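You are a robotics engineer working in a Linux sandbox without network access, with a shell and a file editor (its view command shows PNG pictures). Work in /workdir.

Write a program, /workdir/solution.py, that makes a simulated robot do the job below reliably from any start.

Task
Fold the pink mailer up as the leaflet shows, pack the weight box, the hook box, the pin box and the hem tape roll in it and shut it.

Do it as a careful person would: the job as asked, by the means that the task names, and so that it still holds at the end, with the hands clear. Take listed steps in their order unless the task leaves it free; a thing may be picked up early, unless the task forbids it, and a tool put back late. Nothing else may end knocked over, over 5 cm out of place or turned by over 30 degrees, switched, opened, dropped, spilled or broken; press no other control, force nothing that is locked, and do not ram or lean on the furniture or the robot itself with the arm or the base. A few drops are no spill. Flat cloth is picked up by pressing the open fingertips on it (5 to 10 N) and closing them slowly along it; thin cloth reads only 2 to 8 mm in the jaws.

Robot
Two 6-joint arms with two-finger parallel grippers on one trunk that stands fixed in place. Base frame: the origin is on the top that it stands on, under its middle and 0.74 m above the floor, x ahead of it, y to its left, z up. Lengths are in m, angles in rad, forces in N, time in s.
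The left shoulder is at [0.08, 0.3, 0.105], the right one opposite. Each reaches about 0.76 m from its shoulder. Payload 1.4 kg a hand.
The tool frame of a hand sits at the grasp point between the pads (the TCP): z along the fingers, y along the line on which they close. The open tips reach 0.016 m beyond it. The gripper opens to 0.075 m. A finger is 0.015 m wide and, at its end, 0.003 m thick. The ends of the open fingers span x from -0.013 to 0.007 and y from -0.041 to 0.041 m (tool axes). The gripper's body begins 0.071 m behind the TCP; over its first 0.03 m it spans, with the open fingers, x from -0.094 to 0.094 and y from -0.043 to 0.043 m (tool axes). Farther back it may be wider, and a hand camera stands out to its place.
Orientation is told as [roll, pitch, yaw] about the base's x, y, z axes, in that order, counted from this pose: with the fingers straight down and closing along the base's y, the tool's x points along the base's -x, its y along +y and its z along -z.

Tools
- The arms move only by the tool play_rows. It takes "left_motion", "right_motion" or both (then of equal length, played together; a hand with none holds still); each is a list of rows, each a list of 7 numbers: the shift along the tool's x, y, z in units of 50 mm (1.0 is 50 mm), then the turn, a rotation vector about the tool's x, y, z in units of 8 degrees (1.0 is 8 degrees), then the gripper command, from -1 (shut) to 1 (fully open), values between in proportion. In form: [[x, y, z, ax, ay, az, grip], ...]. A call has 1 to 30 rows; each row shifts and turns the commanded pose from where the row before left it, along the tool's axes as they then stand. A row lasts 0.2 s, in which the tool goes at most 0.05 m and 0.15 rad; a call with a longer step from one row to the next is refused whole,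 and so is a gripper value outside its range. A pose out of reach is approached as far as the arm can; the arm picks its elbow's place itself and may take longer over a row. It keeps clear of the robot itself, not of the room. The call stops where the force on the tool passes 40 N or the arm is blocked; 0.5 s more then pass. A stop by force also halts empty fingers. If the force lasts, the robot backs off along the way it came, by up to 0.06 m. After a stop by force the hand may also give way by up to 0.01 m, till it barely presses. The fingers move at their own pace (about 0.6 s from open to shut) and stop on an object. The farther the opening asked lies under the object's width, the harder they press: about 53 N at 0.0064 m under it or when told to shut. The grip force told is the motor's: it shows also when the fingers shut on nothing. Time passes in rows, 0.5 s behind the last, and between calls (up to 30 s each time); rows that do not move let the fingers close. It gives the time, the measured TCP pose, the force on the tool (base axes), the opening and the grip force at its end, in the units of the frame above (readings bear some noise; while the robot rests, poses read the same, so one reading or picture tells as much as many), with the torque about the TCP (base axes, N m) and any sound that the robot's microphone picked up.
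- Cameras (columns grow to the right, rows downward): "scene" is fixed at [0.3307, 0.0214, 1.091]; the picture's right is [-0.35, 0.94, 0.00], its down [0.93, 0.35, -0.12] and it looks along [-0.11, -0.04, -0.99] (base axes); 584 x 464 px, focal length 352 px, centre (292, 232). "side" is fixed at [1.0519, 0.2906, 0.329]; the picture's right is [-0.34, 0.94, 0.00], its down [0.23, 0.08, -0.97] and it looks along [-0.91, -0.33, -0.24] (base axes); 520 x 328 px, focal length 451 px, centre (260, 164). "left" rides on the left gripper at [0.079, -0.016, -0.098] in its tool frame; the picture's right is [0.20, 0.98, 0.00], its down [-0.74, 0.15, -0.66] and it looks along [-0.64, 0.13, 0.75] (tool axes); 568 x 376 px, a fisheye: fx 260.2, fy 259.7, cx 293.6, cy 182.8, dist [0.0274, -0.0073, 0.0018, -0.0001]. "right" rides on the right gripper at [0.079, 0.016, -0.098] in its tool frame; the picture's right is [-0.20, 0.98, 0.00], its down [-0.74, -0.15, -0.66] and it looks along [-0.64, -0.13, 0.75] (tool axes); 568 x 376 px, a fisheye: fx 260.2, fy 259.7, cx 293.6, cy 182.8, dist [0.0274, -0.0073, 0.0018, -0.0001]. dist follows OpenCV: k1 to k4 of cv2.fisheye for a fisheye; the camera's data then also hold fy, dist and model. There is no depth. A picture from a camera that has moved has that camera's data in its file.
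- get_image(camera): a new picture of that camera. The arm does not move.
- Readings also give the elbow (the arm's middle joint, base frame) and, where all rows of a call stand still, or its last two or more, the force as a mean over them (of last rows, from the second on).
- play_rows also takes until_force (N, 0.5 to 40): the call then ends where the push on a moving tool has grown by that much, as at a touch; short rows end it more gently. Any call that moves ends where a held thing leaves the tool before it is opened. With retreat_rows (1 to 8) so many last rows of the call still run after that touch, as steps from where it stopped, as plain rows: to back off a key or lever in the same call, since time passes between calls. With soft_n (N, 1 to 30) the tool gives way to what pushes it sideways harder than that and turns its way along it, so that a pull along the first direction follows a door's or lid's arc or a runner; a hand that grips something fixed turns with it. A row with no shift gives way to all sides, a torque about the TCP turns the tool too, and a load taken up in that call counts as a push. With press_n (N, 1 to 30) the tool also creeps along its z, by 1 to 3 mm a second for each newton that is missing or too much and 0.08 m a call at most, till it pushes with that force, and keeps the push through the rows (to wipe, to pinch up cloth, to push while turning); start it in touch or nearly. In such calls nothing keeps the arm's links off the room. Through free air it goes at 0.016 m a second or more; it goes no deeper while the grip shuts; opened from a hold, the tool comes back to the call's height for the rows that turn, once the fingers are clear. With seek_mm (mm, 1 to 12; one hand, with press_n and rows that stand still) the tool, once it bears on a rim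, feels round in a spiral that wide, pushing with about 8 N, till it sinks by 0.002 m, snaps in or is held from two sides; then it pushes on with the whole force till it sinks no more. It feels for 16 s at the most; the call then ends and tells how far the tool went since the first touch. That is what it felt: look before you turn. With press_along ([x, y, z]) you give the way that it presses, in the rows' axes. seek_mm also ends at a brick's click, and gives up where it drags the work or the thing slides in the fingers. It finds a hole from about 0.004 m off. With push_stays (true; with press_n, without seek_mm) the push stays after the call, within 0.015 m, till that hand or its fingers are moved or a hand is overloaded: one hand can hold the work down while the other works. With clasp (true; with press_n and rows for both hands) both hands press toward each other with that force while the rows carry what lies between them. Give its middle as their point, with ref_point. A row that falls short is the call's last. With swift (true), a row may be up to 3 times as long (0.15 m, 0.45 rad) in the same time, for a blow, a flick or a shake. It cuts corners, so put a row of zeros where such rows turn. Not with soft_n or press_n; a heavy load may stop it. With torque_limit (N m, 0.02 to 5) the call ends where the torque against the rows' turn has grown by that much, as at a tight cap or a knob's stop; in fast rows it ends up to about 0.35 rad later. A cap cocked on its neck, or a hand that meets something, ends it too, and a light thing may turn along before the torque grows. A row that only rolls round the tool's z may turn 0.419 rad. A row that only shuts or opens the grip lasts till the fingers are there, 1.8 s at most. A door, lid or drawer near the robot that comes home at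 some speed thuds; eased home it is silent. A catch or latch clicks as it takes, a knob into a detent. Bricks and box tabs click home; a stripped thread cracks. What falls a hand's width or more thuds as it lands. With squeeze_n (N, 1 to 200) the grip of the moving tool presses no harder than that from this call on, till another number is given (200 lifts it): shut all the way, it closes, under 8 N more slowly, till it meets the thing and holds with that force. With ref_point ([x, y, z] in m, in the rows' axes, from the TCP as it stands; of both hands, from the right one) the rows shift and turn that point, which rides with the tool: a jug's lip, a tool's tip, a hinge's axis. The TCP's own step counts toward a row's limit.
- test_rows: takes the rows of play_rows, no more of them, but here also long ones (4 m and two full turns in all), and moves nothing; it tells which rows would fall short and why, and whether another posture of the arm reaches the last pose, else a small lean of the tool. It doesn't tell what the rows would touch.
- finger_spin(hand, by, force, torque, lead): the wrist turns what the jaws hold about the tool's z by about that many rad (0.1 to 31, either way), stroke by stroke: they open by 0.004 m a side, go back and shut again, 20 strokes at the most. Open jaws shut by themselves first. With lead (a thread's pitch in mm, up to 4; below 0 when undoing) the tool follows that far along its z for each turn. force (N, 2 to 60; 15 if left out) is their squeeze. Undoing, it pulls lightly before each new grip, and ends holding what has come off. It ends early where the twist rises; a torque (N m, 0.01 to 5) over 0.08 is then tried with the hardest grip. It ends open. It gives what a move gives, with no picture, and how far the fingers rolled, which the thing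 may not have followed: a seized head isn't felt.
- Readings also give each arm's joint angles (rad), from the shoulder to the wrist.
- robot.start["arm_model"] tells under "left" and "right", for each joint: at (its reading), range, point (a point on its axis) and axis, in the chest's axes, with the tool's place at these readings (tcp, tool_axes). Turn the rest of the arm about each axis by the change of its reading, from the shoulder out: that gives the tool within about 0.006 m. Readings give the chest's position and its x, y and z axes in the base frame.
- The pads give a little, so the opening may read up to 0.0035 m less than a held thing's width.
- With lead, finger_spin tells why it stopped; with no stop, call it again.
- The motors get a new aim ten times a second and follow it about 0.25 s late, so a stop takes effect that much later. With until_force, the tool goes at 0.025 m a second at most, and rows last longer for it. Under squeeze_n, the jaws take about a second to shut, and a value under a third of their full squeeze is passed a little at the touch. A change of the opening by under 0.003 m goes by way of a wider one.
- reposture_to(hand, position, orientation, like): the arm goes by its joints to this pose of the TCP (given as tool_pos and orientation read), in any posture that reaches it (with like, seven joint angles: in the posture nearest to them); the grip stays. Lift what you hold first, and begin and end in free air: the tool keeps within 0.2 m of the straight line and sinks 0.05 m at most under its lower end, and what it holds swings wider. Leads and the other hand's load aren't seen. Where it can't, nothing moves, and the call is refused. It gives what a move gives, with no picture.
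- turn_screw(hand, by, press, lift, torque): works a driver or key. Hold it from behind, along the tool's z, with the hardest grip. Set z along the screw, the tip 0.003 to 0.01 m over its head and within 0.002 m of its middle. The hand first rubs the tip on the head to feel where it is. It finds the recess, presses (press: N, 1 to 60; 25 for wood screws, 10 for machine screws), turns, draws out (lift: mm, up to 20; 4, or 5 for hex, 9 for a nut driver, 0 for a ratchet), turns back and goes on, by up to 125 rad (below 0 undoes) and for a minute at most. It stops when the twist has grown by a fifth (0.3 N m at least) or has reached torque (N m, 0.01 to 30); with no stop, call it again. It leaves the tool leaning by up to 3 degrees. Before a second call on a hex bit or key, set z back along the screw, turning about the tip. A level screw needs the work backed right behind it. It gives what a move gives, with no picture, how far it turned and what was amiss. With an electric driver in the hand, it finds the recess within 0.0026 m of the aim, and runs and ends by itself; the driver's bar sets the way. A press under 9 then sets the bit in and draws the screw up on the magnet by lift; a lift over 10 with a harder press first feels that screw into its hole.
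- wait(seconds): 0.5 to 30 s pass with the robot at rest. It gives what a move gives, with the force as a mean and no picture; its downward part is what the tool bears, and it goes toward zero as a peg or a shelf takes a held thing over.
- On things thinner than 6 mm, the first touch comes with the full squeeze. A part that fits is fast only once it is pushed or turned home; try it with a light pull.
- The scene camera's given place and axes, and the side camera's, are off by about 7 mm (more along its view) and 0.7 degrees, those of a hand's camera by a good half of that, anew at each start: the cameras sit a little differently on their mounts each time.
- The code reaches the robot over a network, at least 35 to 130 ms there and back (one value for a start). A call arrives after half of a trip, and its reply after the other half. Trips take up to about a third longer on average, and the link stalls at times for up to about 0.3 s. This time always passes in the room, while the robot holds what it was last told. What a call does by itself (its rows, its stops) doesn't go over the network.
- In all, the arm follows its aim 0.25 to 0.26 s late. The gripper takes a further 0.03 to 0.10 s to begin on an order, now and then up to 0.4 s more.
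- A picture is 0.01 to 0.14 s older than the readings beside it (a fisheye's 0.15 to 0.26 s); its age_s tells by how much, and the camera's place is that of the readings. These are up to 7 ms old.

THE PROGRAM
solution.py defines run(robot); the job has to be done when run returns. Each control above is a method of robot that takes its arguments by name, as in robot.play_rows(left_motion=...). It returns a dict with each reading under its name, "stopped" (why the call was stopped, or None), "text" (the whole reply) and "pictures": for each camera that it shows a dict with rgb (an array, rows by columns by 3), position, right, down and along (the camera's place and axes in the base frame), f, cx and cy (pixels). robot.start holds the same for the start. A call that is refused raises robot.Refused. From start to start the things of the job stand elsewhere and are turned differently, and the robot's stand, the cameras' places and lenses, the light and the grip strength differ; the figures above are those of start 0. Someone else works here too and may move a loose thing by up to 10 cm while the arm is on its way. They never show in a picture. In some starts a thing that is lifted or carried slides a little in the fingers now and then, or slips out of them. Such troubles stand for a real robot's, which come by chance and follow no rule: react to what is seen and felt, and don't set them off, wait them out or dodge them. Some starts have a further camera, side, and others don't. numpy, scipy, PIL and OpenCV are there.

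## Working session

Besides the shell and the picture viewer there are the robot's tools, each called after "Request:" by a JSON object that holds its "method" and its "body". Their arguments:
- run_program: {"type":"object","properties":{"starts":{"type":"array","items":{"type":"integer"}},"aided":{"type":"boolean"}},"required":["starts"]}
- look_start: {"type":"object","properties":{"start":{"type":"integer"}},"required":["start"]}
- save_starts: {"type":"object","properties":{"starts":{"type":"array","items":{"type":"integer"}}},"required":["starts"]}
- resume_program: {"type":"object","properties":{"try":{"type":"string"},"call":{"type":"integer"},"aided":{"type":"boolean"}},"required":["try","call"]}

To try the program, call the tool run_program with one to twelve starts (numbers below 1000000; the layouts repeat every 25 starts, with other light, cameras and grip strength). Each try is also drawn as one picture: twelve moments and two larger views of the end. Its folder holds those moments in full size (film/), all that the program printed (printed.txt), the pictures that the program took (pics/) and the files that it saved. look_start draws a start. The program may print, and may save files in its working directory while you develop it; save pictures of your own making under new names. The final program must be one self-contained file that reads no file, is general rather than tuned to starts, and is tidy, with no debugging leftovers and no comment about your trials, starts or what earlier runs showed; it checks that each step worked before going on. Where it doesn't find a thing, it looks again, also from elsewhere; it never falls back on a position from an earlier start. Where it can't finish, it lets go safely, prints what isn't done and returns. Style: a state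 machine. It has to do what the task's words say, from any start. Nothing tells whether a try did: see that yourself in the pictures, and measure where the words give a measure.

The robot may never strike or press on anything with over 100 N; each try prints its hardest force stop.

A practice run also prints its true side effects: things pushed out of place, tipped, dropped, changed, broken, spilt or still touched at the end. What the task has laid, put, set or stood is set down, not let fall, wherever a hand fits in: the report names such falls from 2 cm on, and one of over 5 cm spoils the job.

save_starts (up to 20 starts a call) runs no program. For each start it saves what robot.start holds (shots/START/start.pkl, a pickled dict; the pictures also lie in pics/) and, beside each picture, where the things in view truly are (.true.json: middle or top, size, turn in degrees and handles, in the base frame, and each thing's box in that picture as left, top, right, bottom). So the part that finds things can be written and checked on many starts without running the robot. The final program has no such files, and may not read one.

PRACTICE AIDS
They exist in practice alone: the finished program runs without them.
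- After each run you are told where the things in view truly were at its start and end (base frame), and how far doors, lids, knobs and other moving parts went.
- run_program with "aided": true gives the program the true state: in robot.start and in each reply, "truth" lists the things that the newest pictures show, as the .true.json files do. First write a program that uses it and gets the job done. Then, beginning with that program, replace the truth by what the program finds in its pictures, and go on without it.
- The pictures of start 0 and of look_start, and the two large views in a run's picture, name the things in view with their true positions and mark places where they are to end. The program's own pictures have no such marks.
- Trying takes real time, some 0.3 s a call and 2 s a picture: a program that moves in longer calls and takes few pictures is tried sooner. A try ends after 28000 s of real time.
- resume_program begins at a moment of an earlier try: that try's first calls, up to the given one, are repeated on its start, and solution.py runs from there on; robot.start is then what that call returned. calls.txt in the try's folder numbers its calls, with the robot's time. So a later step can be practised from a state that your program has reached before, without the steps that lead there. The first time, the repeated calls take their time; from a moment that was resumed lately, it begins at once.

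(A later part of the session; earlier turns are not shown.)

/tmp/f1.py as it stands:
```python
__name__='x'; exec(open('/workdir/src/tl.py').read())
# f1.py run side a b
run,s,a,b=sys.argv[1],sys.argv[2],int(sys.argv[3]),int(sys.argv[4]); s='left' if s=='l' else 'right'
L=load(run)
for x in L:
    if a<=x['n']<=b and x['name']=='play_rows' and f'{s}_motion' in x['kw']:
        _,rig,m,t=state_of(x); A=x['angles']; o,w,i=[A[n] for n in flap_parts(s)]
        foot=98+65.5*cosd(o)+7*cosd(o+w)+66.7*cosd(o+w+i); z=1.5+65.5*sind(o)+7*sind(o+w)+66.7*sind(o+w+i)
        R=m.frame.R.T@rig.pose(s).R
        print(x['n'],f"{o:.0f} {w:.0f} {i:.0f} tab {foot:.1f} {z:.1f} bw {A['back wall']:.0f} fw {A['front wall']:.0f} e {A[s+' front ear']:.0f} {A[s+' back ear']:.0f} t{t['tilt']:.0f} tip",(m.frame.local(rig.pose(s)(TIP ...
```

```bash
cd /workdir/src; sed -n 400,720p g_job.py; python3 /tmp/f1.py 068_29 r 275 292; python3 /tmp/f1.py 068_29 l 230 242;  python3 /tmp/f1.py 069_26 r 310 323
```

```text
        if not self.rig.clicks:
            self.press_home(side)
        if self.rig.clicks:
            self.locked.append(side)
            self.fixed.update({**dict.fromkeys(end_parts(side), 89.6), 'front wall': 86.5, 'back wall': 88.5})
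            self.outcomes, self.rig.clicks = [], 0
        self.look(shift=12)

    def seat_tabs(self, side):
        """With the fingers astride a rolled wall, squeeze it upright, then draw its tabs into their slots with a light grip."""
        told = self.rig.told[side]
        self.rig.move(side, [Aim(told.pose, gap, SLOW, -EZ) for gap in (*np.arange(told.gap - 8, 8, -5), 6, 6, 6)], loose=True)
        if self.rig.gap(side) > 12.5:
            raise Trouble('the wall does not close up between the fingers')
        astride = self.rig.pose(side)
        high = Frame(p=EZ * (28 - astride(TIP)[2])) @ astride
        self.rig.move(side, [Aim(astride, 16)] * 3 + [Aim(high, 16, 6)], loose=True)
        self.rig.move(side, [Aim(high, 0)] * 6, loose=True, squeeze_n=self.squeezes[0])
        self.squeezes = np.roll(self.squeezes, -1).tolist()
        low = Frame(p=-EZ * 8) @ self.rig.pose(side)
        self.rig.move(side, [Aim(low, 0, SLOW, -EZ * force) for force in (6, 12, 16, 16)], loose=True)
        self.rig.move(side, [Aim(self.rig.pose(side), gap) for gap in (0, 22, 22, 22)], loose=True, squeeze_n=200)
        self.withdraw(side, 85)

    def press_home(self, side):
        self.mailer = self.mailer.folded(dict(zip(flap_parts(side), UNLOCKED)))
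        aim, = self.stroke([homing_stage(self.shape, side)]).aims
        self.go(side, Frame(p=EZ * 18) @ aim.pose)
        self.rig.move(side, [Aim(aim.pose, 0, SLOW)] + [Aim(Frame(p=-EZ * 7) @ aim.pose, 0, SLOW, aim.push)] * 3)
        self.withdraw(side, 30)

    def together(self, aims):
        self.rig.play(self.rig.paired_rows(aims), True)

    def run(self, side, aims):
        self.rig.move(side, aims)

    # ---- packing

    def obstacles(self, name):
        """The card and the loose things other than one."""
        return self.mailer.blocks() + [NOTIONS[other].block(place) for other, place in self.notions.items() if other != name]

    def choose_grip(self, name, side, place):
        """How cramped it is at best to pick a thing up and set it at a place; and the turn of its frame and the grip for that."""
        notion, others, blocks = NOTIONS[name], self.rig.balls(OTHER[side]), self.obstacles(name)
        grips, bare = notion.grips(), [block for block in self.room if block is not self.tray]
        placing = sum(stage.rate(self.rig, Frame(), self.room, others)[1] for stage in placing_stages(side, notion, place, blocks))
        turns = [Frame.flat(0, 0, yaw) for yaw in range(0, 360, 20 if notion.round else 180)]
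        picking = [hand_stage(side, [self.notions[name] @ turned @ grip for grip in grips], blocks, notion.wide)
                   .rate(self.rig, Frame(), bare, others)[1] for turned in turns]
        costs = np.array(picking) + placing + [(grip.R[2, 0] * 4) ** 2 for grip in grips]
        turned, grip = np.unravel_index(costs.argmin(), costs.shape)
        print('   grip', name, costs.min().round(), describe(self.notions[name].R @ turns[turned].R @ grips[grip].R))
        return costs.min(), turns[turned], grips[grip]

    def halfway(self, name, side):
        """A free place on the table, in easy reach, at which a thing can be gripped anew."""
        here, base = self.notions[name], BASE[side]
        swings = [about(EZ, degrees) for degrees in range(-40, 41, 10)]
        places = [Frame(R @ here.R, base + R @ unit((here.p - base) * [1, 1, 0]) * reach) for R in swings for reach in range(240, 400, 25)]
        centres = np.array([place.p for place in places])
        gaps = np.minimum(block_gaps(centres[:, None] * [1, 1, 0] + np.outer((15, 60, 120), EZ), 0, self.obstacles(name) + self.room[1:]),
                          self.edge.local(centres)[:, 1])
        return places[(np.minimum(gaps, 90) - np.linalg.norm(centres - here.p, axis=1) / 20).argmax()]

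    def approach(self, name, side, place):
        """Bring the open hand over a thing, going after it if it has moved; returns the grip and the pose for it."""
        for _ in range(3):
            cost, turned, grip = self.choose_grip(name, side, place)
            if cost > 400:
                raise Trouble(f'the {name} is out of reach')
            expected = self.notions.pop(name) @ turned
            self.go(side, backed(side, expected @ grip, 60), NOTIONS[name].wide)
            if not self.spot(name, [self.eyes.take(side)], expected.p, 120):
                raise Trouble(f'the {name} is no longer where it was')
            off = expected.inverse() @ self.notions[name]
            swing = 0 if NOTIONS[name].round else wrap(2 * off.yaw) / 2
            print('   seen', off.p, round(swing), round(NOTIONS[name].score, 2))
            if np.linalg.norm(off.p) < 15 and abs(swing) < 15:
                return grip, expected @ Frame(about(EZ, swing), off.p) @ grip
        raise Trouble(f'the hand does not get over the {name}')

    def pick_up(self, name, side, pose):
        notion = NOTIONS[name]
        self.rig.move(side, [Aim(backed(side, pose, 30), notion.wide), Aim(pose, notion.wide, 8)] + [Aim(pose, notion.shut)] * 4)
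        self.last_held = self.notions.pop(name).p
        if abs(self.rig.gap(side) - notion.width) > 5:
            raise Trouble(f'the fingers missed the {name}')

    def bring_over(self, name, side, pose, grip, place):
        """Carry what the hand holds, low and slowly, to above a place; if the way is barred, set it down again."""
        notion, lifted = NOTIONS[name], reachable(side, pose.R, pose(TIP) + EZ * 36)
        try:
            stages = carrying_stages(side, lifted, OVER @ place @ grip, grip.local(notion.outline()), notion.width, self.obstacles(name))
            way = Stroke(self.rig, stages, Frame(), self.room, self.rig.balls(OTHER[side]), steadiness=3)
            print('   carry', round(way.cost), [round(aim.pose(TIP)[2]) for aim in way.aims])
            self.rig.move(side, [Aim(aim.pose, notion.shut, 15) for aim in way.aims])
        except Slipped:
            self.last_held = self.rig.pose(side)(TIP) * [1, 1, 0]
            raise
        except Trouble:
            self.go(side, lifted, notion.shut)
            self.run(side, [Aim(pose, notion.shut, SLOW)])
            raise

    def transfer(self, name, side, place):
        """Pick a thing up and set it down at a place that is given in the mailer's frame."""
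        notion = NOTIONS[name]
        grip, pose = self.approach(name, side, self.mailer.frame @ place)
        self.pick_up(name, side, pose)
        self.bring_over(name, side, pose, grip, self.mailer.frame @ place)
        self.last_held = self.mailer.frame(place.p)
        self.look(side)
        down = self.mailer.frame @ place @ grip
        self.run(side, [Aim(OVER @ down, notion.shut), Aim(Frame(p=EZ * 10) @ down, notion.shut, 12), Aim(down, notion.shut, SLOW)])
        if abs(self.rig.gap(side) - notion.width) > 5:
            raise Slipped(f'the {name} has left the fingers')
        self.rig.move(side, [Aim(down, notion.width + 6)] * 3 + [Aim(OVER @ down, notion.width + 6, 14)])
        self.notions[name], self.last_held = self.mailer.frame @ place, None

    def pack(self, name, side='left'):
        self.let_go()
        self.park(OTHER[side])
        if name not in self.notions:
            self.hunt(name, side)
        if not self.inside(self.notions[name].p):
            if self.choose_grip(name, side, self.mailer.frame @ NOTIONS[name].place)[0] > 150:
                self.transfer(name, side, self.mailer.frame.inverse() @ self.halfway(name, side))
            self.transfer(name, side, NOTIONS[name].place)
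        del self.notions[name]
        self.packed.append(name)

    def make_room(self, side='left'):
        self.run(side, self.enter(side, self.stroke(sweep_stages(side, self.shape), True).aims))
        self.swept = True
        self.look()

    # ---- shutting

    def move_box(self, usual, tasks, packing=False):
        """Slide the folded box to where the tasks can be done, unless they can where it stands."""
        goal, *_ = self.station(usual, tasks, packing)
        if goal is not self.mailer.frame:
            side = self.hold[0] if self.hold else 'left'
            self.bring(END_GRIPS[side], goal)
        self.let_go()

    def move_to_pack(self):
        tasks = [(placing_stages('left', notion, notion.place, self.shape.blocks()), True, None) for notion in NOTIONS.values()]
        self.move_box(vec(265, -20, 270), tasks + [(sweep_stages('left', self.shape), True, None)], True)
        self.placed_for = 'packing'

    def move_to_finish(self):
        winged = self.shape.folded(dict.fromkeys(WINGS, 88))
        tasks = [(tuck_stages(winged, 'right'), True, None), (shut_stages(winged.folded(CREASED), 'right'), True, None)]
        tasks += [(self.tuck_holding(side), True, None) for side in SIDES]
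        self.move_box(vec(270, 0, 270), tasks)
        self.placed_for = 'shutting'

    def tuck_holding(self, side):
        return [finding(side, TUCK_GRIPS[side], self.shape), gripping(side, TUCK_GRIPS[side], self.shape)]

    def fold_wing(self, side):
        holder = OTHER[side]
        self.let_go()
        self.park(side)
        shape = self.shape.folded(TUCK_GRIPS[holder][0].angles)
        work = Stroke(self.rig, wing_stages(shape, side), self.mailer.frame, self.room)
        hold = Stroke(self.rig, self.tuck_holding(holder), self.mailer.frame, self.room, work.balls(), True)
        print('   hold', round(hold.cost), hold.note)
        self.take_hold(holder, TUCK_GRIPS[holder][hold.chain[0]])
        self.rig.move(holder, [Aim(self.rig.told[holder].pose, 0, push=-EZ * 7)])
        self.look()
        held, push = self.rig.pose(holder), self.rig.push_for(holder, self.rig.lag(holder)) - EZ * 7
        wing = f'{side} lid wing'
        angles = wing_angles(self.angle(wing))
        _, *aims = self.enter(side, self.stroke(wing_stages(self.shape, side)).aims, 'lid')
        for number, angle in enumerate(angles):
            aim = aims.pop(0)
            self.expect({wing: angle})
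            self.rig.follow([{side: aim, holder: Aim(held, 0, push=push - aim.push / 2)}], holder, 4)
            if number % 2 and number < len(angles) - 1:
                aims = self.refer(side, aims, 'lid')
        self.rig.rest(4)
        for aim in aims:
            self.together({side: aim, holder: Aim(held, 0, push=push)})
        self.outcomes = [{wing: angle} for angle in (88, 44, 0)]
        self.look()

    def crease_tuck(self, side):
        self.let_go()
        self.park(OTHER[side])
        aims = self.stroke(tuck_stages(self.shape, side), True).aims
        first = self.shape.folded(dict(zip(('lid', 'tuck flap'), TUCK_STOPS[0]))).moved(self.mailer.frame)
        shift = (self.mailer.panel_frames()['tuck flap'] @ first.panel_frames()['tuck flap'].inverse())(aims[0].pose(TIP))
        pose = at_tip(aims[0].pose.R, shift)
        before = self.mailer.frame
        _, pinch = self.enter(side, [Aim(backed(side, pose, 48), 40), Aim(pose, 40, 12)], 'tuck flap')
        pose, aims = at_tip(pose.R, pinch.pose(TIP)), [aim.moved(self.mailer.frame @ before.inverse()) for aim in aims]
        self.rig.move(side, [Aim(pose, 40, 12)] + [Aim(pose, gap) for gap in (20, 10, 0, 0)])
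        if self.rig.gap(side) < 1:
            raise Trouble('the fingers missed the tuck flap')
        self.expect(CREASED)
        self.run(side, [Aim(aim.pose, 0, 8, aim.push) for aim in aims[:-1]])
        last = aims[-2].pose
        self.rig.move(side, [Aim(last, 0)] + [Aim(last, 36)] * 3 + aims[-1:])
        self.look(shift=12)

    def shut(self, side):
        """One hand leads the tuck flap in and presses the lid home; the other keeps the box from sliding away."""
        holder, count = OTHER[side], len(TUCKING) + len(HOMING)
        work = self.stroke(shut_stages(self.shape, side), True)
        before = self.mailer.frame
        aims = self.enter(side, work.aims)
        self.run(side, aims[1:-count])
        self.mailer = self.mailer.folded(dict(zip(('lid', 'tuck flap'), LOWERING[-1])))
        self.look(loose=('lid', 'tuck flap'))
        aims = [aim.moved(self.mailer.frame @ before.inverse()) for aim in work.aims]
        hold = Stroke(self.rig, backstop_stages(self.shape, holder), self.mailer.frame, self.room, work.balls(slice(-count - 1, None)))
        print('   backstop', round(hold.cost), hold.note)
        near, behind = self.enter(holder, hold.aims)
        self.run(holder, [Aim(behind.pose, 0, 6)])
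        self.expect({'lid': 91, 'tuck flap': 88})
        stages = [{side: Aim(aim.pose, aim.gap, 5, aim.push), holder: Aim(behind.pose, 0, 5, -aim.push * [0.7, 0.7, 0])}
                  for aim in aims[-count:]]
        self.rig.follow(stages[:-2])
        for stage in stages[-2:]:
            self.together(stage)
        self.rig.rest(DWELL)
        self.together({side: Aim(Frame(p=EZ * 30) @ aims[-1].pose, aims[-1].gap), holder: near})
        self.look()

    def clear_hands(self):
        """Let go of whatever is held, draw both hands back and bring them to where they watch."""
        self.hold = None
        for side in SIDES:
            told = self.rig.told[side]
            if np.linalg.norm(told.pose.p - WATCH_POSE[side].p) > 40:
                self.rig.move(side, [Aim(told.pose, told.gap)] + [Aim(told.pose, min(FULL_GAP, self.rig.gap(side) + 24))] * 3,
                              loose=True, squeeze_n=200)
                self.withdraw(side, 50)
        self.look(shift=20, loose=('front wall', 'back wall', 'lid'))
        for side in SIDES:
            self.park(side)


# ---------------------------------------------------------------- the state machine

class State:
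    """A step of the job: how to do it, how to tell that it is done, and the earlier steps that must still hold."""

    def __init__(self, name, act, done, needs=()):
        self.name, self.act, self.done, self.needs = name, act, done, needs
        self.tries = 0


def states_of(job):
    def folded(crease, least):
        return lambda: job.angle(crease) >= least

    def ear(side, wall, usual):
        name = f'{side} {wall} ear'
        return State(f'fold in the {name}', lambda: job.fold_ear(name, usual), lambda: side in job.locked or job.angle(name) >= 62)

    def flap(side, usual):
        return State(f'roll in the {side} wall', lambda: job.fold_flap(side, usual), lambda: side in job.locked,
                     [f'fold in the {end} {wall} ear' for end in SIDES for wall in ('front', 'back')])

    def packing(name):
        return State(f'pack the {name}', lambda: job.pack(name), lambda: name in job.packed)

    def wing(side):
        return State(f'fold the {side} lid wing', lambda: job.fold_wing(side), folded(f'{side} lid wing', 70))

    return [
        State('survey the table', job.survey, lambda: bool(job.notions)),
        State('fold up the front wall', job.raise_front_wall, folded('front wall', 72)),
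        State('fold up the back wall', job.raise_back_wall, folded('back wall', 52)),
        ear('right', 'front', vec(240, -55, 275)), ear('right', 'back', vec(230, -55, 270)),
        ear('left', 'front', vec(250, -75, 270)), ear('left', 'back', vec(250, -75, 270)),
        flap('left', vec(250, -85, 270)), flap('right', vec(230, 10, 285)),
        State('set the box near the tray', job.move_to_pack, lambda: job.placed_for is not None),
        packing('weight box'), packing('hook box'),
        State('push the first two boxes back', job.make_room, lambda: job.swept),
        packing('pin box'), packing('hem tape roll'),
        State('set the box between the arms', job.move_to_finish, lambda: job.placed_for == 'shutting'),
        wing('right'), wing('left'),
        State('fold the tuck flap', lambda: job.crease_tuck('right'), folded('tuck flap', 35)),
        State('shut the lid', lambda: job.shut('right'), lambda: job.angle('lid') >= 84 and job.angle('tuck flap') >= 78),
    ]


def work_through(job, states, most_tries=3):
    """Go from state to state; returns those that are not done."""
    numbers, number = {state.name: number for number, state in enumerate(states)}, 0
    while number < len(states):
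        state = states[number]
        lapsed = [numbers[name] for name in state.needs if not states[numbers[name]].done()]
        if state.done():
            number += 1
        elif lapsed:
            number = min(lapsed)
        elif state.tries == most_tries:
            break
        else:
            state.tries += 1
            print(state.name)
            try:
                state.act()
            except Trouble as trouble:
                print(f'  {trouble}')
                job.clear_hands()
                job.look()
    return states[number:]
275 90 73 12 tab 24.3 73.7 bw 87 fw 86 e 96 90 t0 tip [78 10 60] g58.1/58 F [-3  1 -5] 37>140 c-101 
276 89 98 39 tab 45.9 18.6 bw 87 fw 86 e 89 89 t0 tip [79  7 33] g45.5/45 F [ 2 -1 -1] 34>91 c-89 
277 89 98 62 tab 68.0 4.0 bw 87 fw 86 e 90 90 t0 tip [90  7 14] g36.0/36 F [ 1  1 -3] 34>92 c-90 
278 89 98 64 tab 69.8 3.3 bw 87 fw 86 e 90 90 t0 tip [88  7  7] g33.0/33 F [ 2 -1  0] 34>86 c-87 
279 90 69 111 tab 91.4 2.7 bw 87 fw 86 e 90 90 t0 tip [96  7  9] g9.2/6 F [0 0 1] 35>82 c-89 
280 90 69 110 tab 90.1 2.8 bw 87 fw 86 e 90 90 t0 tip [97  8 25] g16.5/16 F [ 0 -3  5] 35>83 c-88 
281 90 69 111 tab 91.5 2.8 bw 87 fw 86 e 90 90 t0 tip [96  7 26] g9.2/0 F [ 0 -2  5] 35>83 c-88 
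282 90 70 110 tab 91.4 2.7 bw 87 fw 86 e 90 90 t0 tip [96  4 19] g9.2/0 F [  0   3 -21] 34>84 c-88 
283 89 72 99 tab 80.4 3.7 bw 87 fw 86 e 90 90 t0 tip [94  7 24] g22.1/22 F [ 0  0 -1] 35>85 c-89 
284 52 53 64 tab 71.9 73.9 bw 87 fw 86 e 89 90 t0 tip [ 92 -40  89] g21.8/22 F [ 0 -2  4] 34>84 c-87 
285 52 53 64 tab 71.9 73.9 bw 87 fw 86 e 89 84 t0 tip [102   4  88] g0.0/0 F [0 0 0] 12>90 c40 
286 51 54 65 tab 71.8 70.9 bw 87 fw 86 e 89 84 t0 tip [99  2 65] g0.0/0 F [  0   2 -15] 11>91 c41 
287 51 54 65 tab 71.9 71.0 bw 87 fw 86 e 89 85 t0 tip [101  -3  91] g0.0/0 F [ 0 -2  4] 12>90 c40 
230 90 76 11 tab 24.1 71.6 bw 88 fw 86 e 90 90 t0 tip [73 11 57] g58.4/58 F [-1  0 -2] 37>38 c-79 
231 90 99 38 tab 45.6 16.8 bw 87 fw 86 e 90 90 t0 tip [75  9 30] g45.5/45 F [ 2 -1 -1] 34>87 c-92 
232 90 99 61 tab 67.8 3.3 bw 87 fw 86 e 90 90 t0 tip [86  8 10] g34.3/36 F [ 1  0 -3] 34>86 c-91 
233 89 95 65 tab 68.6 4.1 bw 87 fw 86 e 90 90 t0 tip [86  8  7] g36.3/33 F [ 2  1 -3] 34>93 c-94 
234 90 79 101 tab 91.5 1.6 bw 87 fw 86 e 90 90 t0 tip [93  8  9] g9.2/6 F [ 0 -1  2] 35>96 c-91 
235 90 80 99 tab 90.2 1.6 bw 87 fw 86 e 90 90 t0 tip [94  9 25] g16.2/16 F [ 1 -2  4] 35>96 c-91 
236 90 81 99 tab 91.6 1.4 bw 87 fw 86 e 90 90 t0 tip [94  9 26] g9.6/0 F [ 0 -1  3] 35>96 c-90 click, click
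237 90 81 99 tab 91.6 1.4 bw 87 fw 86 e 90 90 t0 tip [96  7 20] g9.2/0 F [  0   3 -20] 34>96 c-90 
238 90 81 98 tab 90.3 1.5 bw 87 fw 86 e 90 90 t0 tip [95  9 25] g22.1/22 F [ 0  0 -1] 35>95 c-89 
239 90 81 98 tab 90.3 1.5 bw 87 fw 86 e 90 90 t0 tip [ 91 -42  88] g22.1/22 F [ 0 -2  5] 34>96 c-90 
310 86 88 22 tab 31.6 49.1 bw 87 fw 86 e 89 89 t0 tip [78 -2 46] g58.1/58 F [-1  1  0] 41>126 c-106 
311 89 98 52 tab 57.6 9.3 bw 87 fw 86 e 89 89 t0 tip [83 -2 19] g45.8/45 F [ 1 -1  2] 32>87 c-87 
312 90 99 60 tab 66.7 3.7 bw 87 fw 86 e 90 90 t0 tip [88 -3  9] g36.3/36 F [ 1  2 -4] 32>90 c-88 
313 90 80 87 tab 76.0 3.2 bw 87 fw 86 e 92 92 t0 tip [89 -4 10] g24.4/33 F [ 2  3 -3] 33>83 c-89 
314 89 84 79 tab 71.6 4.5 bw 87 fw 86 e 89 89 t0 tip [91  0 10] g33.0/33 F [ 1  3 -4] 34>83 c-86 
315 90 69 111 tab 91.5 2.8 bw 87 fw 86 e 90 90 t0 tip [97  0 12] g9.8/6 F [ 0  2 -1] 34>83 c-88 
316 90 69 109 tab 90.1 2.8 bw 87 fw 86 e 90 90 t0 tip [97  0 25] g15.8/16 F [ 0 -2  3] 34>82 c-87 
317 90 69 111 tab 91.4 2.7 bw 87 fw 86 e 90 90 t0 tip [97 -1 26] g10.5/0 F [ 0 -1  3] 34>82 c-87 
318 90 81 100 tab 91.4 1.4 bw 87 fw 86 e 90 90 t0 tip [98 -5  6] g9.9/0 F [  1  -1 -12] 32>84 c-88 click, click
319 90 80 99 tab 90.3 1.5 bw 87 fw 86 e 90 90 t0 tip [100  -2   9] g21.8/22 F [-1  1 -4] 33>83 c-88 
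320 90 81 99 tab 90.3 1.5 bw 87 fw 86 e 90 90 t0 tip [ 94 -50  76] g21.8/22 F [ 1 -2  5] 31>84 c-87 
```

```bash
cd /workdir/src; cat e_plan.py d_motion.py
```

```text
# ---------------------------------------------------------------- choosing postures

ANY_AXES = np.array([lean(heading, tilt, camera)
                     for tilt, count in ((0, 1), (12, 6), (24, 12), (36, 16), (48, 20), (60, 24))
                     for heading in np.arange(count) * 360 / count for camera in range(0, 360, 24)])


def shortfall(values, wanted, scale):
    return (np.maximum(0, wanted - values) / scale) ** 2


def cramped(gaps, wanted):
    return shortfall(gaps, wanted, 5) + shortfall(gaps, 15, 0.7)


def at_tip(R, point):
    """The tool pose that has the middle between the fingertips at a point."""
    return Frame(R, point - R @ TIP)


def reachable(side, R, tip):
    """The pose with the fingertips at a point, leaning as far as the joints' limits make it."""
    for _ in range(12):
        pose = tool_frame(side, np.clip(joints_of(side, at_tip(R, tip)), LOW + 0.05, HIGH - 0.05))
        R = pose.R
    return pose


def backed(side, pose, distance):
    """The pose drawn back along the fingers, or more steeply upward where the robot is in the way."""
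    poses = [reachable(side, pose.R, pose(TIP) + unit(EZ * steep - pose.R[:, 2]) * distance) for steep in (0, 1, 8)]
    gaps = robot_gaps(arm_balls(side, [joints_of(side, pose) for pose in poses], FULL_GAP / 2))
    return poses[np.minimum(gaps, 25).argmax()]


def cheapest_chain(states, costs, weights):
    """One state from each stage, so that the states' costs and the steps between them are least."""
    total, back, last = None, [], None
    for stage, cost in zip(states, costs):
        keep = np.argsort(cost)[:min(450, np.isfinite(cost).sum())]
        if not len(keep):
            raise Trouble('a place is out of reach')
        here = stage[keep] * weights
        if last is None:
            total, came = cost[keep], None
        else:
            strides = ((last[:, None] - here) ** 2).sum(-1)
            steps = total[:, None] + strides + strides ** 2 / 5
            total, came = steps.min(0) + cost[keep], steps.argmin(0)
        back.append((keep, came))
        last = here
    index, chain = total.argmin(), []
    for keep, came in reversed(back):
        chain.append(keep[index])
        index = index if came is None else came[index]
    return chain[::-1], total.min()


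class Stage:
    """Hand poses, in the mailer's frame, any of which would do at one moment of a stroke."""

    def __init__(self, side, axes, tips, blocks, gap=0.0, push=(0, 0, 0), bias=0.0, most=220):
        self.side, self.blocks, self.gap, self.push = side, blocks, gap, np.array(push, float)
        places = tips - axes @ TIP
        balls = hand_balls(side, gap) @ axes.transpose(0, 2, 1) + places[:, None]
        cost = bias + shortfall(block_gaps(balls, (RADII + MARGINS)[:HAND_COUNT], blocks), 0, 2)
        self.axes, self.places, self.cost, self.most = axes, places, cost, most

    def pose(self, index):
        return Frame(self.axes[index], self.places[index])

    def rate(self, rig, frame, room_blocks, others=None):
        """Joints for each pose with the mailer at a place, and how cramped each posture is, as it is and as it is asked for."""
        side = self.side
        q, room = solve_joints(side, frame.R @ self.axes, frame(self.places))
        rough = np.where(room > 0, self.cost + shortfall(room, 0.3, 0.12) + shortfall(room, 0.09, 0.008), np.inf)
        keep = np.argsort(rough)[:min(self.most, (rough < rough.min() + 60).sum())]
        cost = np.full(len(q), np.inf)
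        if len(keep):
            balls = arm_balls(side, q[keep], self.gap)
            gaps = np.minimum(block_gaps(balls[:, MOVING], (RADII + MARGINS)[MOVING], room_blocks),
                              block_gaps(frame.local(balls[:, BEHIND_HAND]), (RADII + MARGINS)[BEHIND_HAND], self.blocks))
            asked = arm_balls(side, straining(side, q[keep], frame.R @ self.push) - rig.bias[side], self.gap)
            robot = np.min([robot_gaps(balls), robot_gaps(asked, others), block_gaps(asked[:, MOVING], RADII[MOVING], FEET) + 3], 0)
            cost[keep] = rough[keep] + shortfall(gaps, 0, 2.5) + cramped(robot, 35)
        return q, cost


def pointing(side, point, blocks, push=(0, 0, 0)):
    """The shut fingertips at a point, any way round that spares the wrist."""
    strain = (np.linalg.norm(np.cross(ANY_AXES @ HAND, push), axis=1) / 900) ** 2
    return Stage(side, ANY_AXES, point, blocks, 0.0, push, strain)


def pressing(side, point, blocks, push):
    """The shut fingertips bearing down on a point."""
    axes = ANY_AXES[ANY_AXES[:, 2, 2] < -cosd(30)]
    return Stage(side, axes, point + EZ * 3, blocks, 0.0, push, (np.linalg.norm(np.cross(axes @ HAND, EZ), axis=1) / 70) ** 2)


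class Stroke:
    """The least cramped way through some stages, with the mailer at a place; `alike` takes the same choice in each."""

    def __init__(self, rig, stages, frame, room_blocks, others=None, alike=False, steadiness=1.0):
        self.side = stages[0].side
        self.bias = rig.bias[self.side]
        states, costs = zip(*(stage.rate(rig, frame, room_blocks, others) for stage in stages))
        if alike:
            self.chain, self.cost = [sum(costs).argmin()] * len(stages), sum(costs).min()
            if self.cost == np.inf:
                raise Trouble('a place is out of reach')
        else:
            self.chain, self.cost = cheapest_chain(states, costs, steadiness * vec(3, 3, 3, 3, 3, 2.2))
        self.aims = [Aim(frame @ stage.pose(k), stage.gap, STEADY, frame.R @ stage.push) for stage, k in zip(stages, self.chain)]
        self.joints = np.array([q[k] for q, k in zip(states, self.chain)])
        self.note = ' '.join(str(round(c[k])) for c, k in zip(costs, self.chain)) + ' ' + ' | '.join(d for d,_ in __import__('itertools').groupby(describe(a.pose.R) for a in self.aims))

    def balls(self, part=slice(None)):
        """The arm at each stage, and where it is sent in order to get there and to push."""
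        return np.vstack([arm_balls(self.side, [q, straining(self.side, q, aim.push) - self.bias], [aim.gap] * 2)
                          for q, aim in list(zip(self.joints, self.aims))[part]])


def describe(R):
    z = R[:, 2]
    return '%d>%d c%d' % (round(np.degrees(np.arccos(-z[2]))), np.degrees(np.arctan2(z[1], z[0])), np.degrees(np.arctan2(R[1, 0], R[0, 0])))


# ---------------------------------------------------------------- moving

ROW_TURN = 0.115
FAST, STEADY, SLOW = 38.0, 10.0, 4.0


class Aim:
    """A tool pose to pass through, with the finger gap, the pace (mm a row) and the fingertips' push (N)."""

    def __init__(self, pose, gap, step=STEADY, push=(0, 0, 0)):
        self.pose, self.gap, self.step, self.push = pose, gap, step, np.array(push, float)

    def moved(self, change):
        return Aim(change @ self.pose, self.gap, self.step, change.R @ self.push)


def between(start, end, share):
    """The tool pose a share of the way from one to another, the fingertips going straight."""
    R = start.R @ turn(turn_vector(start.R.T @ end.R) * share)
    return Frame(R, start(TIP) * (1 - share) + end(TIP) * share - R @ TIP)


def row_count(start, end, step, swing=ROW_TURN):
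    distance = max(np.linalg.norm(end.p - start.p), np.linalg.norm(end(TIP) - start(TIP)))
    return max(1, int(np.ceil(max(distance / step, np.linalg.norm(turn_vector(start.R.T @ end.R)) / swing))))


def rows_needed(last, aim):
    return max(row_count(last.pose, aim.pose, aim.step), int(np.linalg.norm(aim.push - last.push) / 3))


def blend(last, aim, count):
    return [Aim(between(last.pose, aim.pose, share), last.gap + (aim.gap - last.gap) * share, aim.step,
                last.push + (aim.push - last.push) * share) for share in np.arange(1, count + 1) / count]


def joint_line(a, b, step=0.07):
    return np.linspace(a, b, int(np.abs(b - a).max() / step) + 2)


def joint_length(chain):
    return np.abs(np.diff(chain, axis=0)).max(1).sum()


def joints_of(side, pose):
    return solve_joints(side, pose.R, pose.p)[0][0]


class Rig:
    """The two arms. Poses are true ones: the joints' bias, drag and give are made up for."""

    def __init__(self, robot):
        self.robot = robot
        self.reply = robot.start
        self.bias = {side: np.zeros(6) for side in SIDES}
        self.foot = {side: Frame() for side in SIDES}
        self.slack = {side: np.zeros(6) for side in SIDES}
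        self.clicks = 0
        self.sent, self.told = {}, {}
        for side in SIDES:
            self.take_over(side, min(FULL_GAP, self.gap(side)))
        self.random = np.random.default_rng(0)

    def take_over(self, side, gap):
        self.sent[side] = self.read(side)
        self.told[side] = Aim(self.pose(side), gap)

    def correct(self, side, bias, shift):
        """Take an arm's joints and foot to be off by so much; the arm stays where it is."""
        told = self.told[side]
        joints = joints_of(side, self.foot[side].inverse() @ told.pose) + bias - self.bias[side]
        self.bias[side], self.foot[side] = bias, Frame(p=shift)
        self.told[side] = Aim(self.foot[side] @ tool_frame(side, joints), told.gap, told.step, told.push)

    def read(self, side):
        R = Rotation.from_euler('xyz', self.reply[f'{side}_orientation']).as_matrix() @ DOWN
        return Frame(R, 1000 * np.array(self.reply[f'{side}_tool_pos']))

    def gap(self, side):
        return 1000 * self.reply[f'{side}_finger_gap']

    def joints(self, side):
        return joints_of(side, self.read(side)) + self.bias[side]

    def pose(self, side):
        return self.foot[side] @ tool_frame(side, self.joints(side))

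    def balls(self, side):
        """The arm where it is and where it has been sent."""
        return arm_balls(side, [self.joints(side), joints_of(side, self.sent[side])], [self.gap(side)] * 2)

    def call(self, name, **arguments):
        try:
            reply = getattr(self.robot, name)(**arguments)
        except self.robot.Refused as refusal:
            raise Trouble(f'{name} was refused: {refusal}')
        self.clicks += str(reply.get('heard')).count('click')
        return reply

    def rest(self, seconds=0.5):
        self.reply = self.call('wait', seconds=seconds)

    def rows(self, side, way):
        """One aim for each row of a way."""
        return [row for last, aim in zip([self.told[side]] + way, way) for row in blend(last, aim, rows_needed(last, aim))]

    def paired_rows(self, aims):
        """Rows that bring both hands to their aims at the same time."""
        count = max(rows_needed(self.told[side], aim) for side, aim in aims.items())
        return {side: blend(self.told[side], aim, count) for side, aim in aims.items()}

    def command(self, side, aim):
        """The pose to ask for so that the soft, dragging joints come to rest at the aim."""
        q, last = (joints_of(side, self.foot[side].inverse() @ pose) for pose in (aim.pose, self.told[side].pose))
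        self.slack[side] = np.clip(self.slack[side] + 3 * (q - last) / DRAG, -1, 1)
        self.told[side] = aim
        return tool_frame(side, np.clip(straining(side, q, aim.push) - self.bias[side] + DRAG * self.slack[side], LOW, HIGH))

    def play(self, rows, loose=False, **options):
        """Play rows of aims for one hand or both; the shorter list waits at its end.

        With `loose`, card that slides out from between the fingers is no reason to give up.
        """
        motions = {side: [] for side in rows}
        for k in range(max(map(len, rows.values()))):
            aims = {side: some[min(k, len(some) - 1)] for side, some in rows.items()}
            goals = {side: self.command(side, aim) for side, aim in aims.items()}
            for left in range(max(row_count(self.sent[side], goals[side], 48, 0.147) for side in rows), 0, -1):
                for side, aim in aims.items():
                    pose, self.sent[side] = self.sent[side], between(self.sent[side], goals[side], 1 / left)
                    spin = np.degrees(turn_vector(pose.R.T @ self.sent[side].R))
                    grip = np.clip(2 * aim.gap / FULL_GAP - 1, -1, 1)
                    motions[side].append([float(v) for v in (*pose.local(self.sent[side].p) / 50, *spin / 8, grip)])
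        for first in range(0, max(map(len, motions.values())), 30):
            part = {f'{side}_motion': motion[first:first + 30] for side, motion in motions.items()}
            self.reply = self.call('play_rows', **part, **options)
            why = self.reply['stopped'] or next((key for key in self.reply if 'out of reach' in key), None)
            if why:
                for side in SIDES if self.reply['stopped'] else rows:
                    self.take_over(side, self.told[side].gap)
                if loose and 'left the tool' in why:
                    return self.play(self.paired_rows({side: some[-1] for side, some in rows.items()}), loose, **options)
                raise (Slipped if 'left the tool' in why else Trouble)(f'the arm was held up: {why}')

    def move(self, side, way, **options):
        self.play({side: self.rows(side, way)}, **options)

    def load(self, side):
        """The push (N) that would explain how far the fingertips are from where they were sent."""
        q = self.joints(side)
        torque = (joints_of(side, self.sent[side]) + self.bias[side] - q) * STIFFNESS
        noise = DRAG * STIFFNESS
        motion = tip_motion(side, q)[0]
        return np.linalg.lstsq(motion / noise[:, None], torque / noise, rcond=None)[0]

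    def lag(self, side):
        """How far the fingertips are short of their aim."""
        return self.told[side].pose(TIP) - self.pose(side)(TIP)

    def push_for(self, side, shift):
        """The push (N) that bends the arm so that the fingertips shift that far."""
        motion = tip_motion(side, self.joints(side))[0]
        return np.linalg.solve(motion.T @ (motion / STIFFNESS[:, None]), shift)

    def follow(self, stages, resting=None, most=6.0):
        """Pass through stages of aims, pushing up to `most` newtons harder where the fingertips lag.

        The `resting` hand bears on something firm, so its height is left alone.
        """
        extra = dict.fromkeys(SIDES, np.zeros(3))
        for aims in stages:
            for attempt in range(3):
                self.play(self.paired_rows({side: Aim(aim.pose, aim.gap, aim.step, aim.push + extra[side])
                                            for side, aim in aims.items()}), True)
                lags = {side: self.lag(side) * [1, 1, side != resting] for side in aims}
                self.watch(lags, extra)
                for side, lag in lags.items():
                    push = extra[side] + 0.7 * self.push_for(side, lag)
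                    extra[side] = push * min(1, most / (np.linalg.norm(push) + 1e-9))
                if max(map(np.linalg.norm, lags.values())) < 4.5:
                    break

    def clearance(self, side, joints, gap, blocks, other):
        """Gaps to the table and the things on it, and to the robot, for each posture."""
        balls = arm_balls(side, joints, gap)
        things = block_gaps(balls[:, MOVING], RADII[MOVING], blocks)
        return things, robot_gaps(balls, other)

    def route(self, side, start, goal, gap, blocks, margin):
        """Postures that lead through free air from one posture to another, by a narrower way if need be."""
        other = self.balls(OTHER[side])
        ends = self.clearance(side, np.array([start, goal]), gap, blocks, other)

        def advance(a, b):
            """The last posture on the straight way that is reached freely."""
            q = joint_line(a, b)
            away = [np.abs(q - end).max(1) * 40 for end in (start, goal)]
            free = wrist_reach(q) > min(85, wrist_reach([start, goal]).min() - 1)
            for gaps, at_ends, wanted in zip(self.clearance(side, q, gap, blocks, other), ends, (margin, 25.0)):
                free &= gaps >= np.minimum(wanted, np.minimum(at_ends[0] + away[0], at_ends[1] + away[1]) - 2)
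            return b if free.all() else q[max(0, free.argmin() - 1)]

        def shifted(q, shifts):
            pose = tool_frame(side, q)
            moved, room = solve_joints(side, [pose.R] * len(shifts), pose.p + np.array(shifts))
            return list(np.clip(moved, LOW + 0.03, HIGH - 0.03)[room > -0.3])

        def shortened(chain):
            if len(chain) < 3:
                return chain
            k = next((k for k in range(len(chain) - 1, 1, -1) if advance(chain[0], chain[k]) is chain[k]), 1)
            return chain[:1] + shortened(chain[k:])

        if advance(start, goal) is goal:
            return [start, goal]
        trees = []
        for end in (start, goal):
            back = -tool_frame(side, end).R[:, 2]
            ways = [way * reach for reach in (40, 90, 150) for way in (EZ, back, unit(EZ + back))]
            trees.append([[end]] + [[end, q] for q in shifted(end, ways) if advance(end, q) is q])
        joined = sorted(((a, b) for a in trees[0] for b in trees[1]), key=lambda pair: joint_length(pair[0] + pair[1][::-1]))
        for a, b in joined[1:40]:
            if advance(a[-1], b[-1]) is b[-1]:
                return a + b[::-1]
        for attempt in range(400):
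            via = start + (goal - start) * self.random.uniform(size=6) + self.random.normal(size=6) * 0.4
            via = np.clip(via - vec(0, 0.25, 0.2, 0, 0, 0), np.maximum(LOW + 0.1, vec(-3, -0.5, 0.9, -3, -3, -3)), HIGH - 0.1)
            chains = {}
            for k in (attempt % 2, 1 - attempt % 2):
                nearest = min(trees[k], key=lambda chain: np.abs(chain[-1] - via).sum())
                aim, via = via, advance(nearest[-1], via)
                chains[k] = nearest + [via]
                if np.abs(via - nearest[-1]).max() > 0.03:
                    trees[k].append(chains[k])
            if via is aim:
                return shortened(chains[0] + chains[1][-2::-1])
        if margin > 8:
            return self.route(side, start, goal, gap, blocks, margin / 2)
        raise Trouble(f'no free way for the {side} arm')

    def travel_rows(self, side, goal, gap, blocks, margin=18.0):
        last = self.told[side].pose
        (start, end), room = solve_joints(side, [last.R, goal.R], [last.p, goal.p])
        if room[1] < 0:
            raise Trouble(f'a pose is out of the {side} arm\'s reach')
        chain = self.route(side, np.clip(start, LOW + 0.01, HIGH - 0.01), end, gap, blocks, margin)
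        way = []
        for a, b in zip(chain, chain[1:]):
            fine = [tool_frame(side, q) for q in joint_line(a, b, 0.015)]
            for here, ahead in zip(fine, fine[1:] + [None]):
                if ahead is None or row_count(last, ahead, FAST) > 1:
                    way.append(Aim(here, gap, FAST))
                    last = here
        return self.rows(side, way)

    def travel(self, side, goal, gap, blocks, margin=18.0):
        self.play({side: self.travel_rows(side, goal, gap, blocks, margin)})
```

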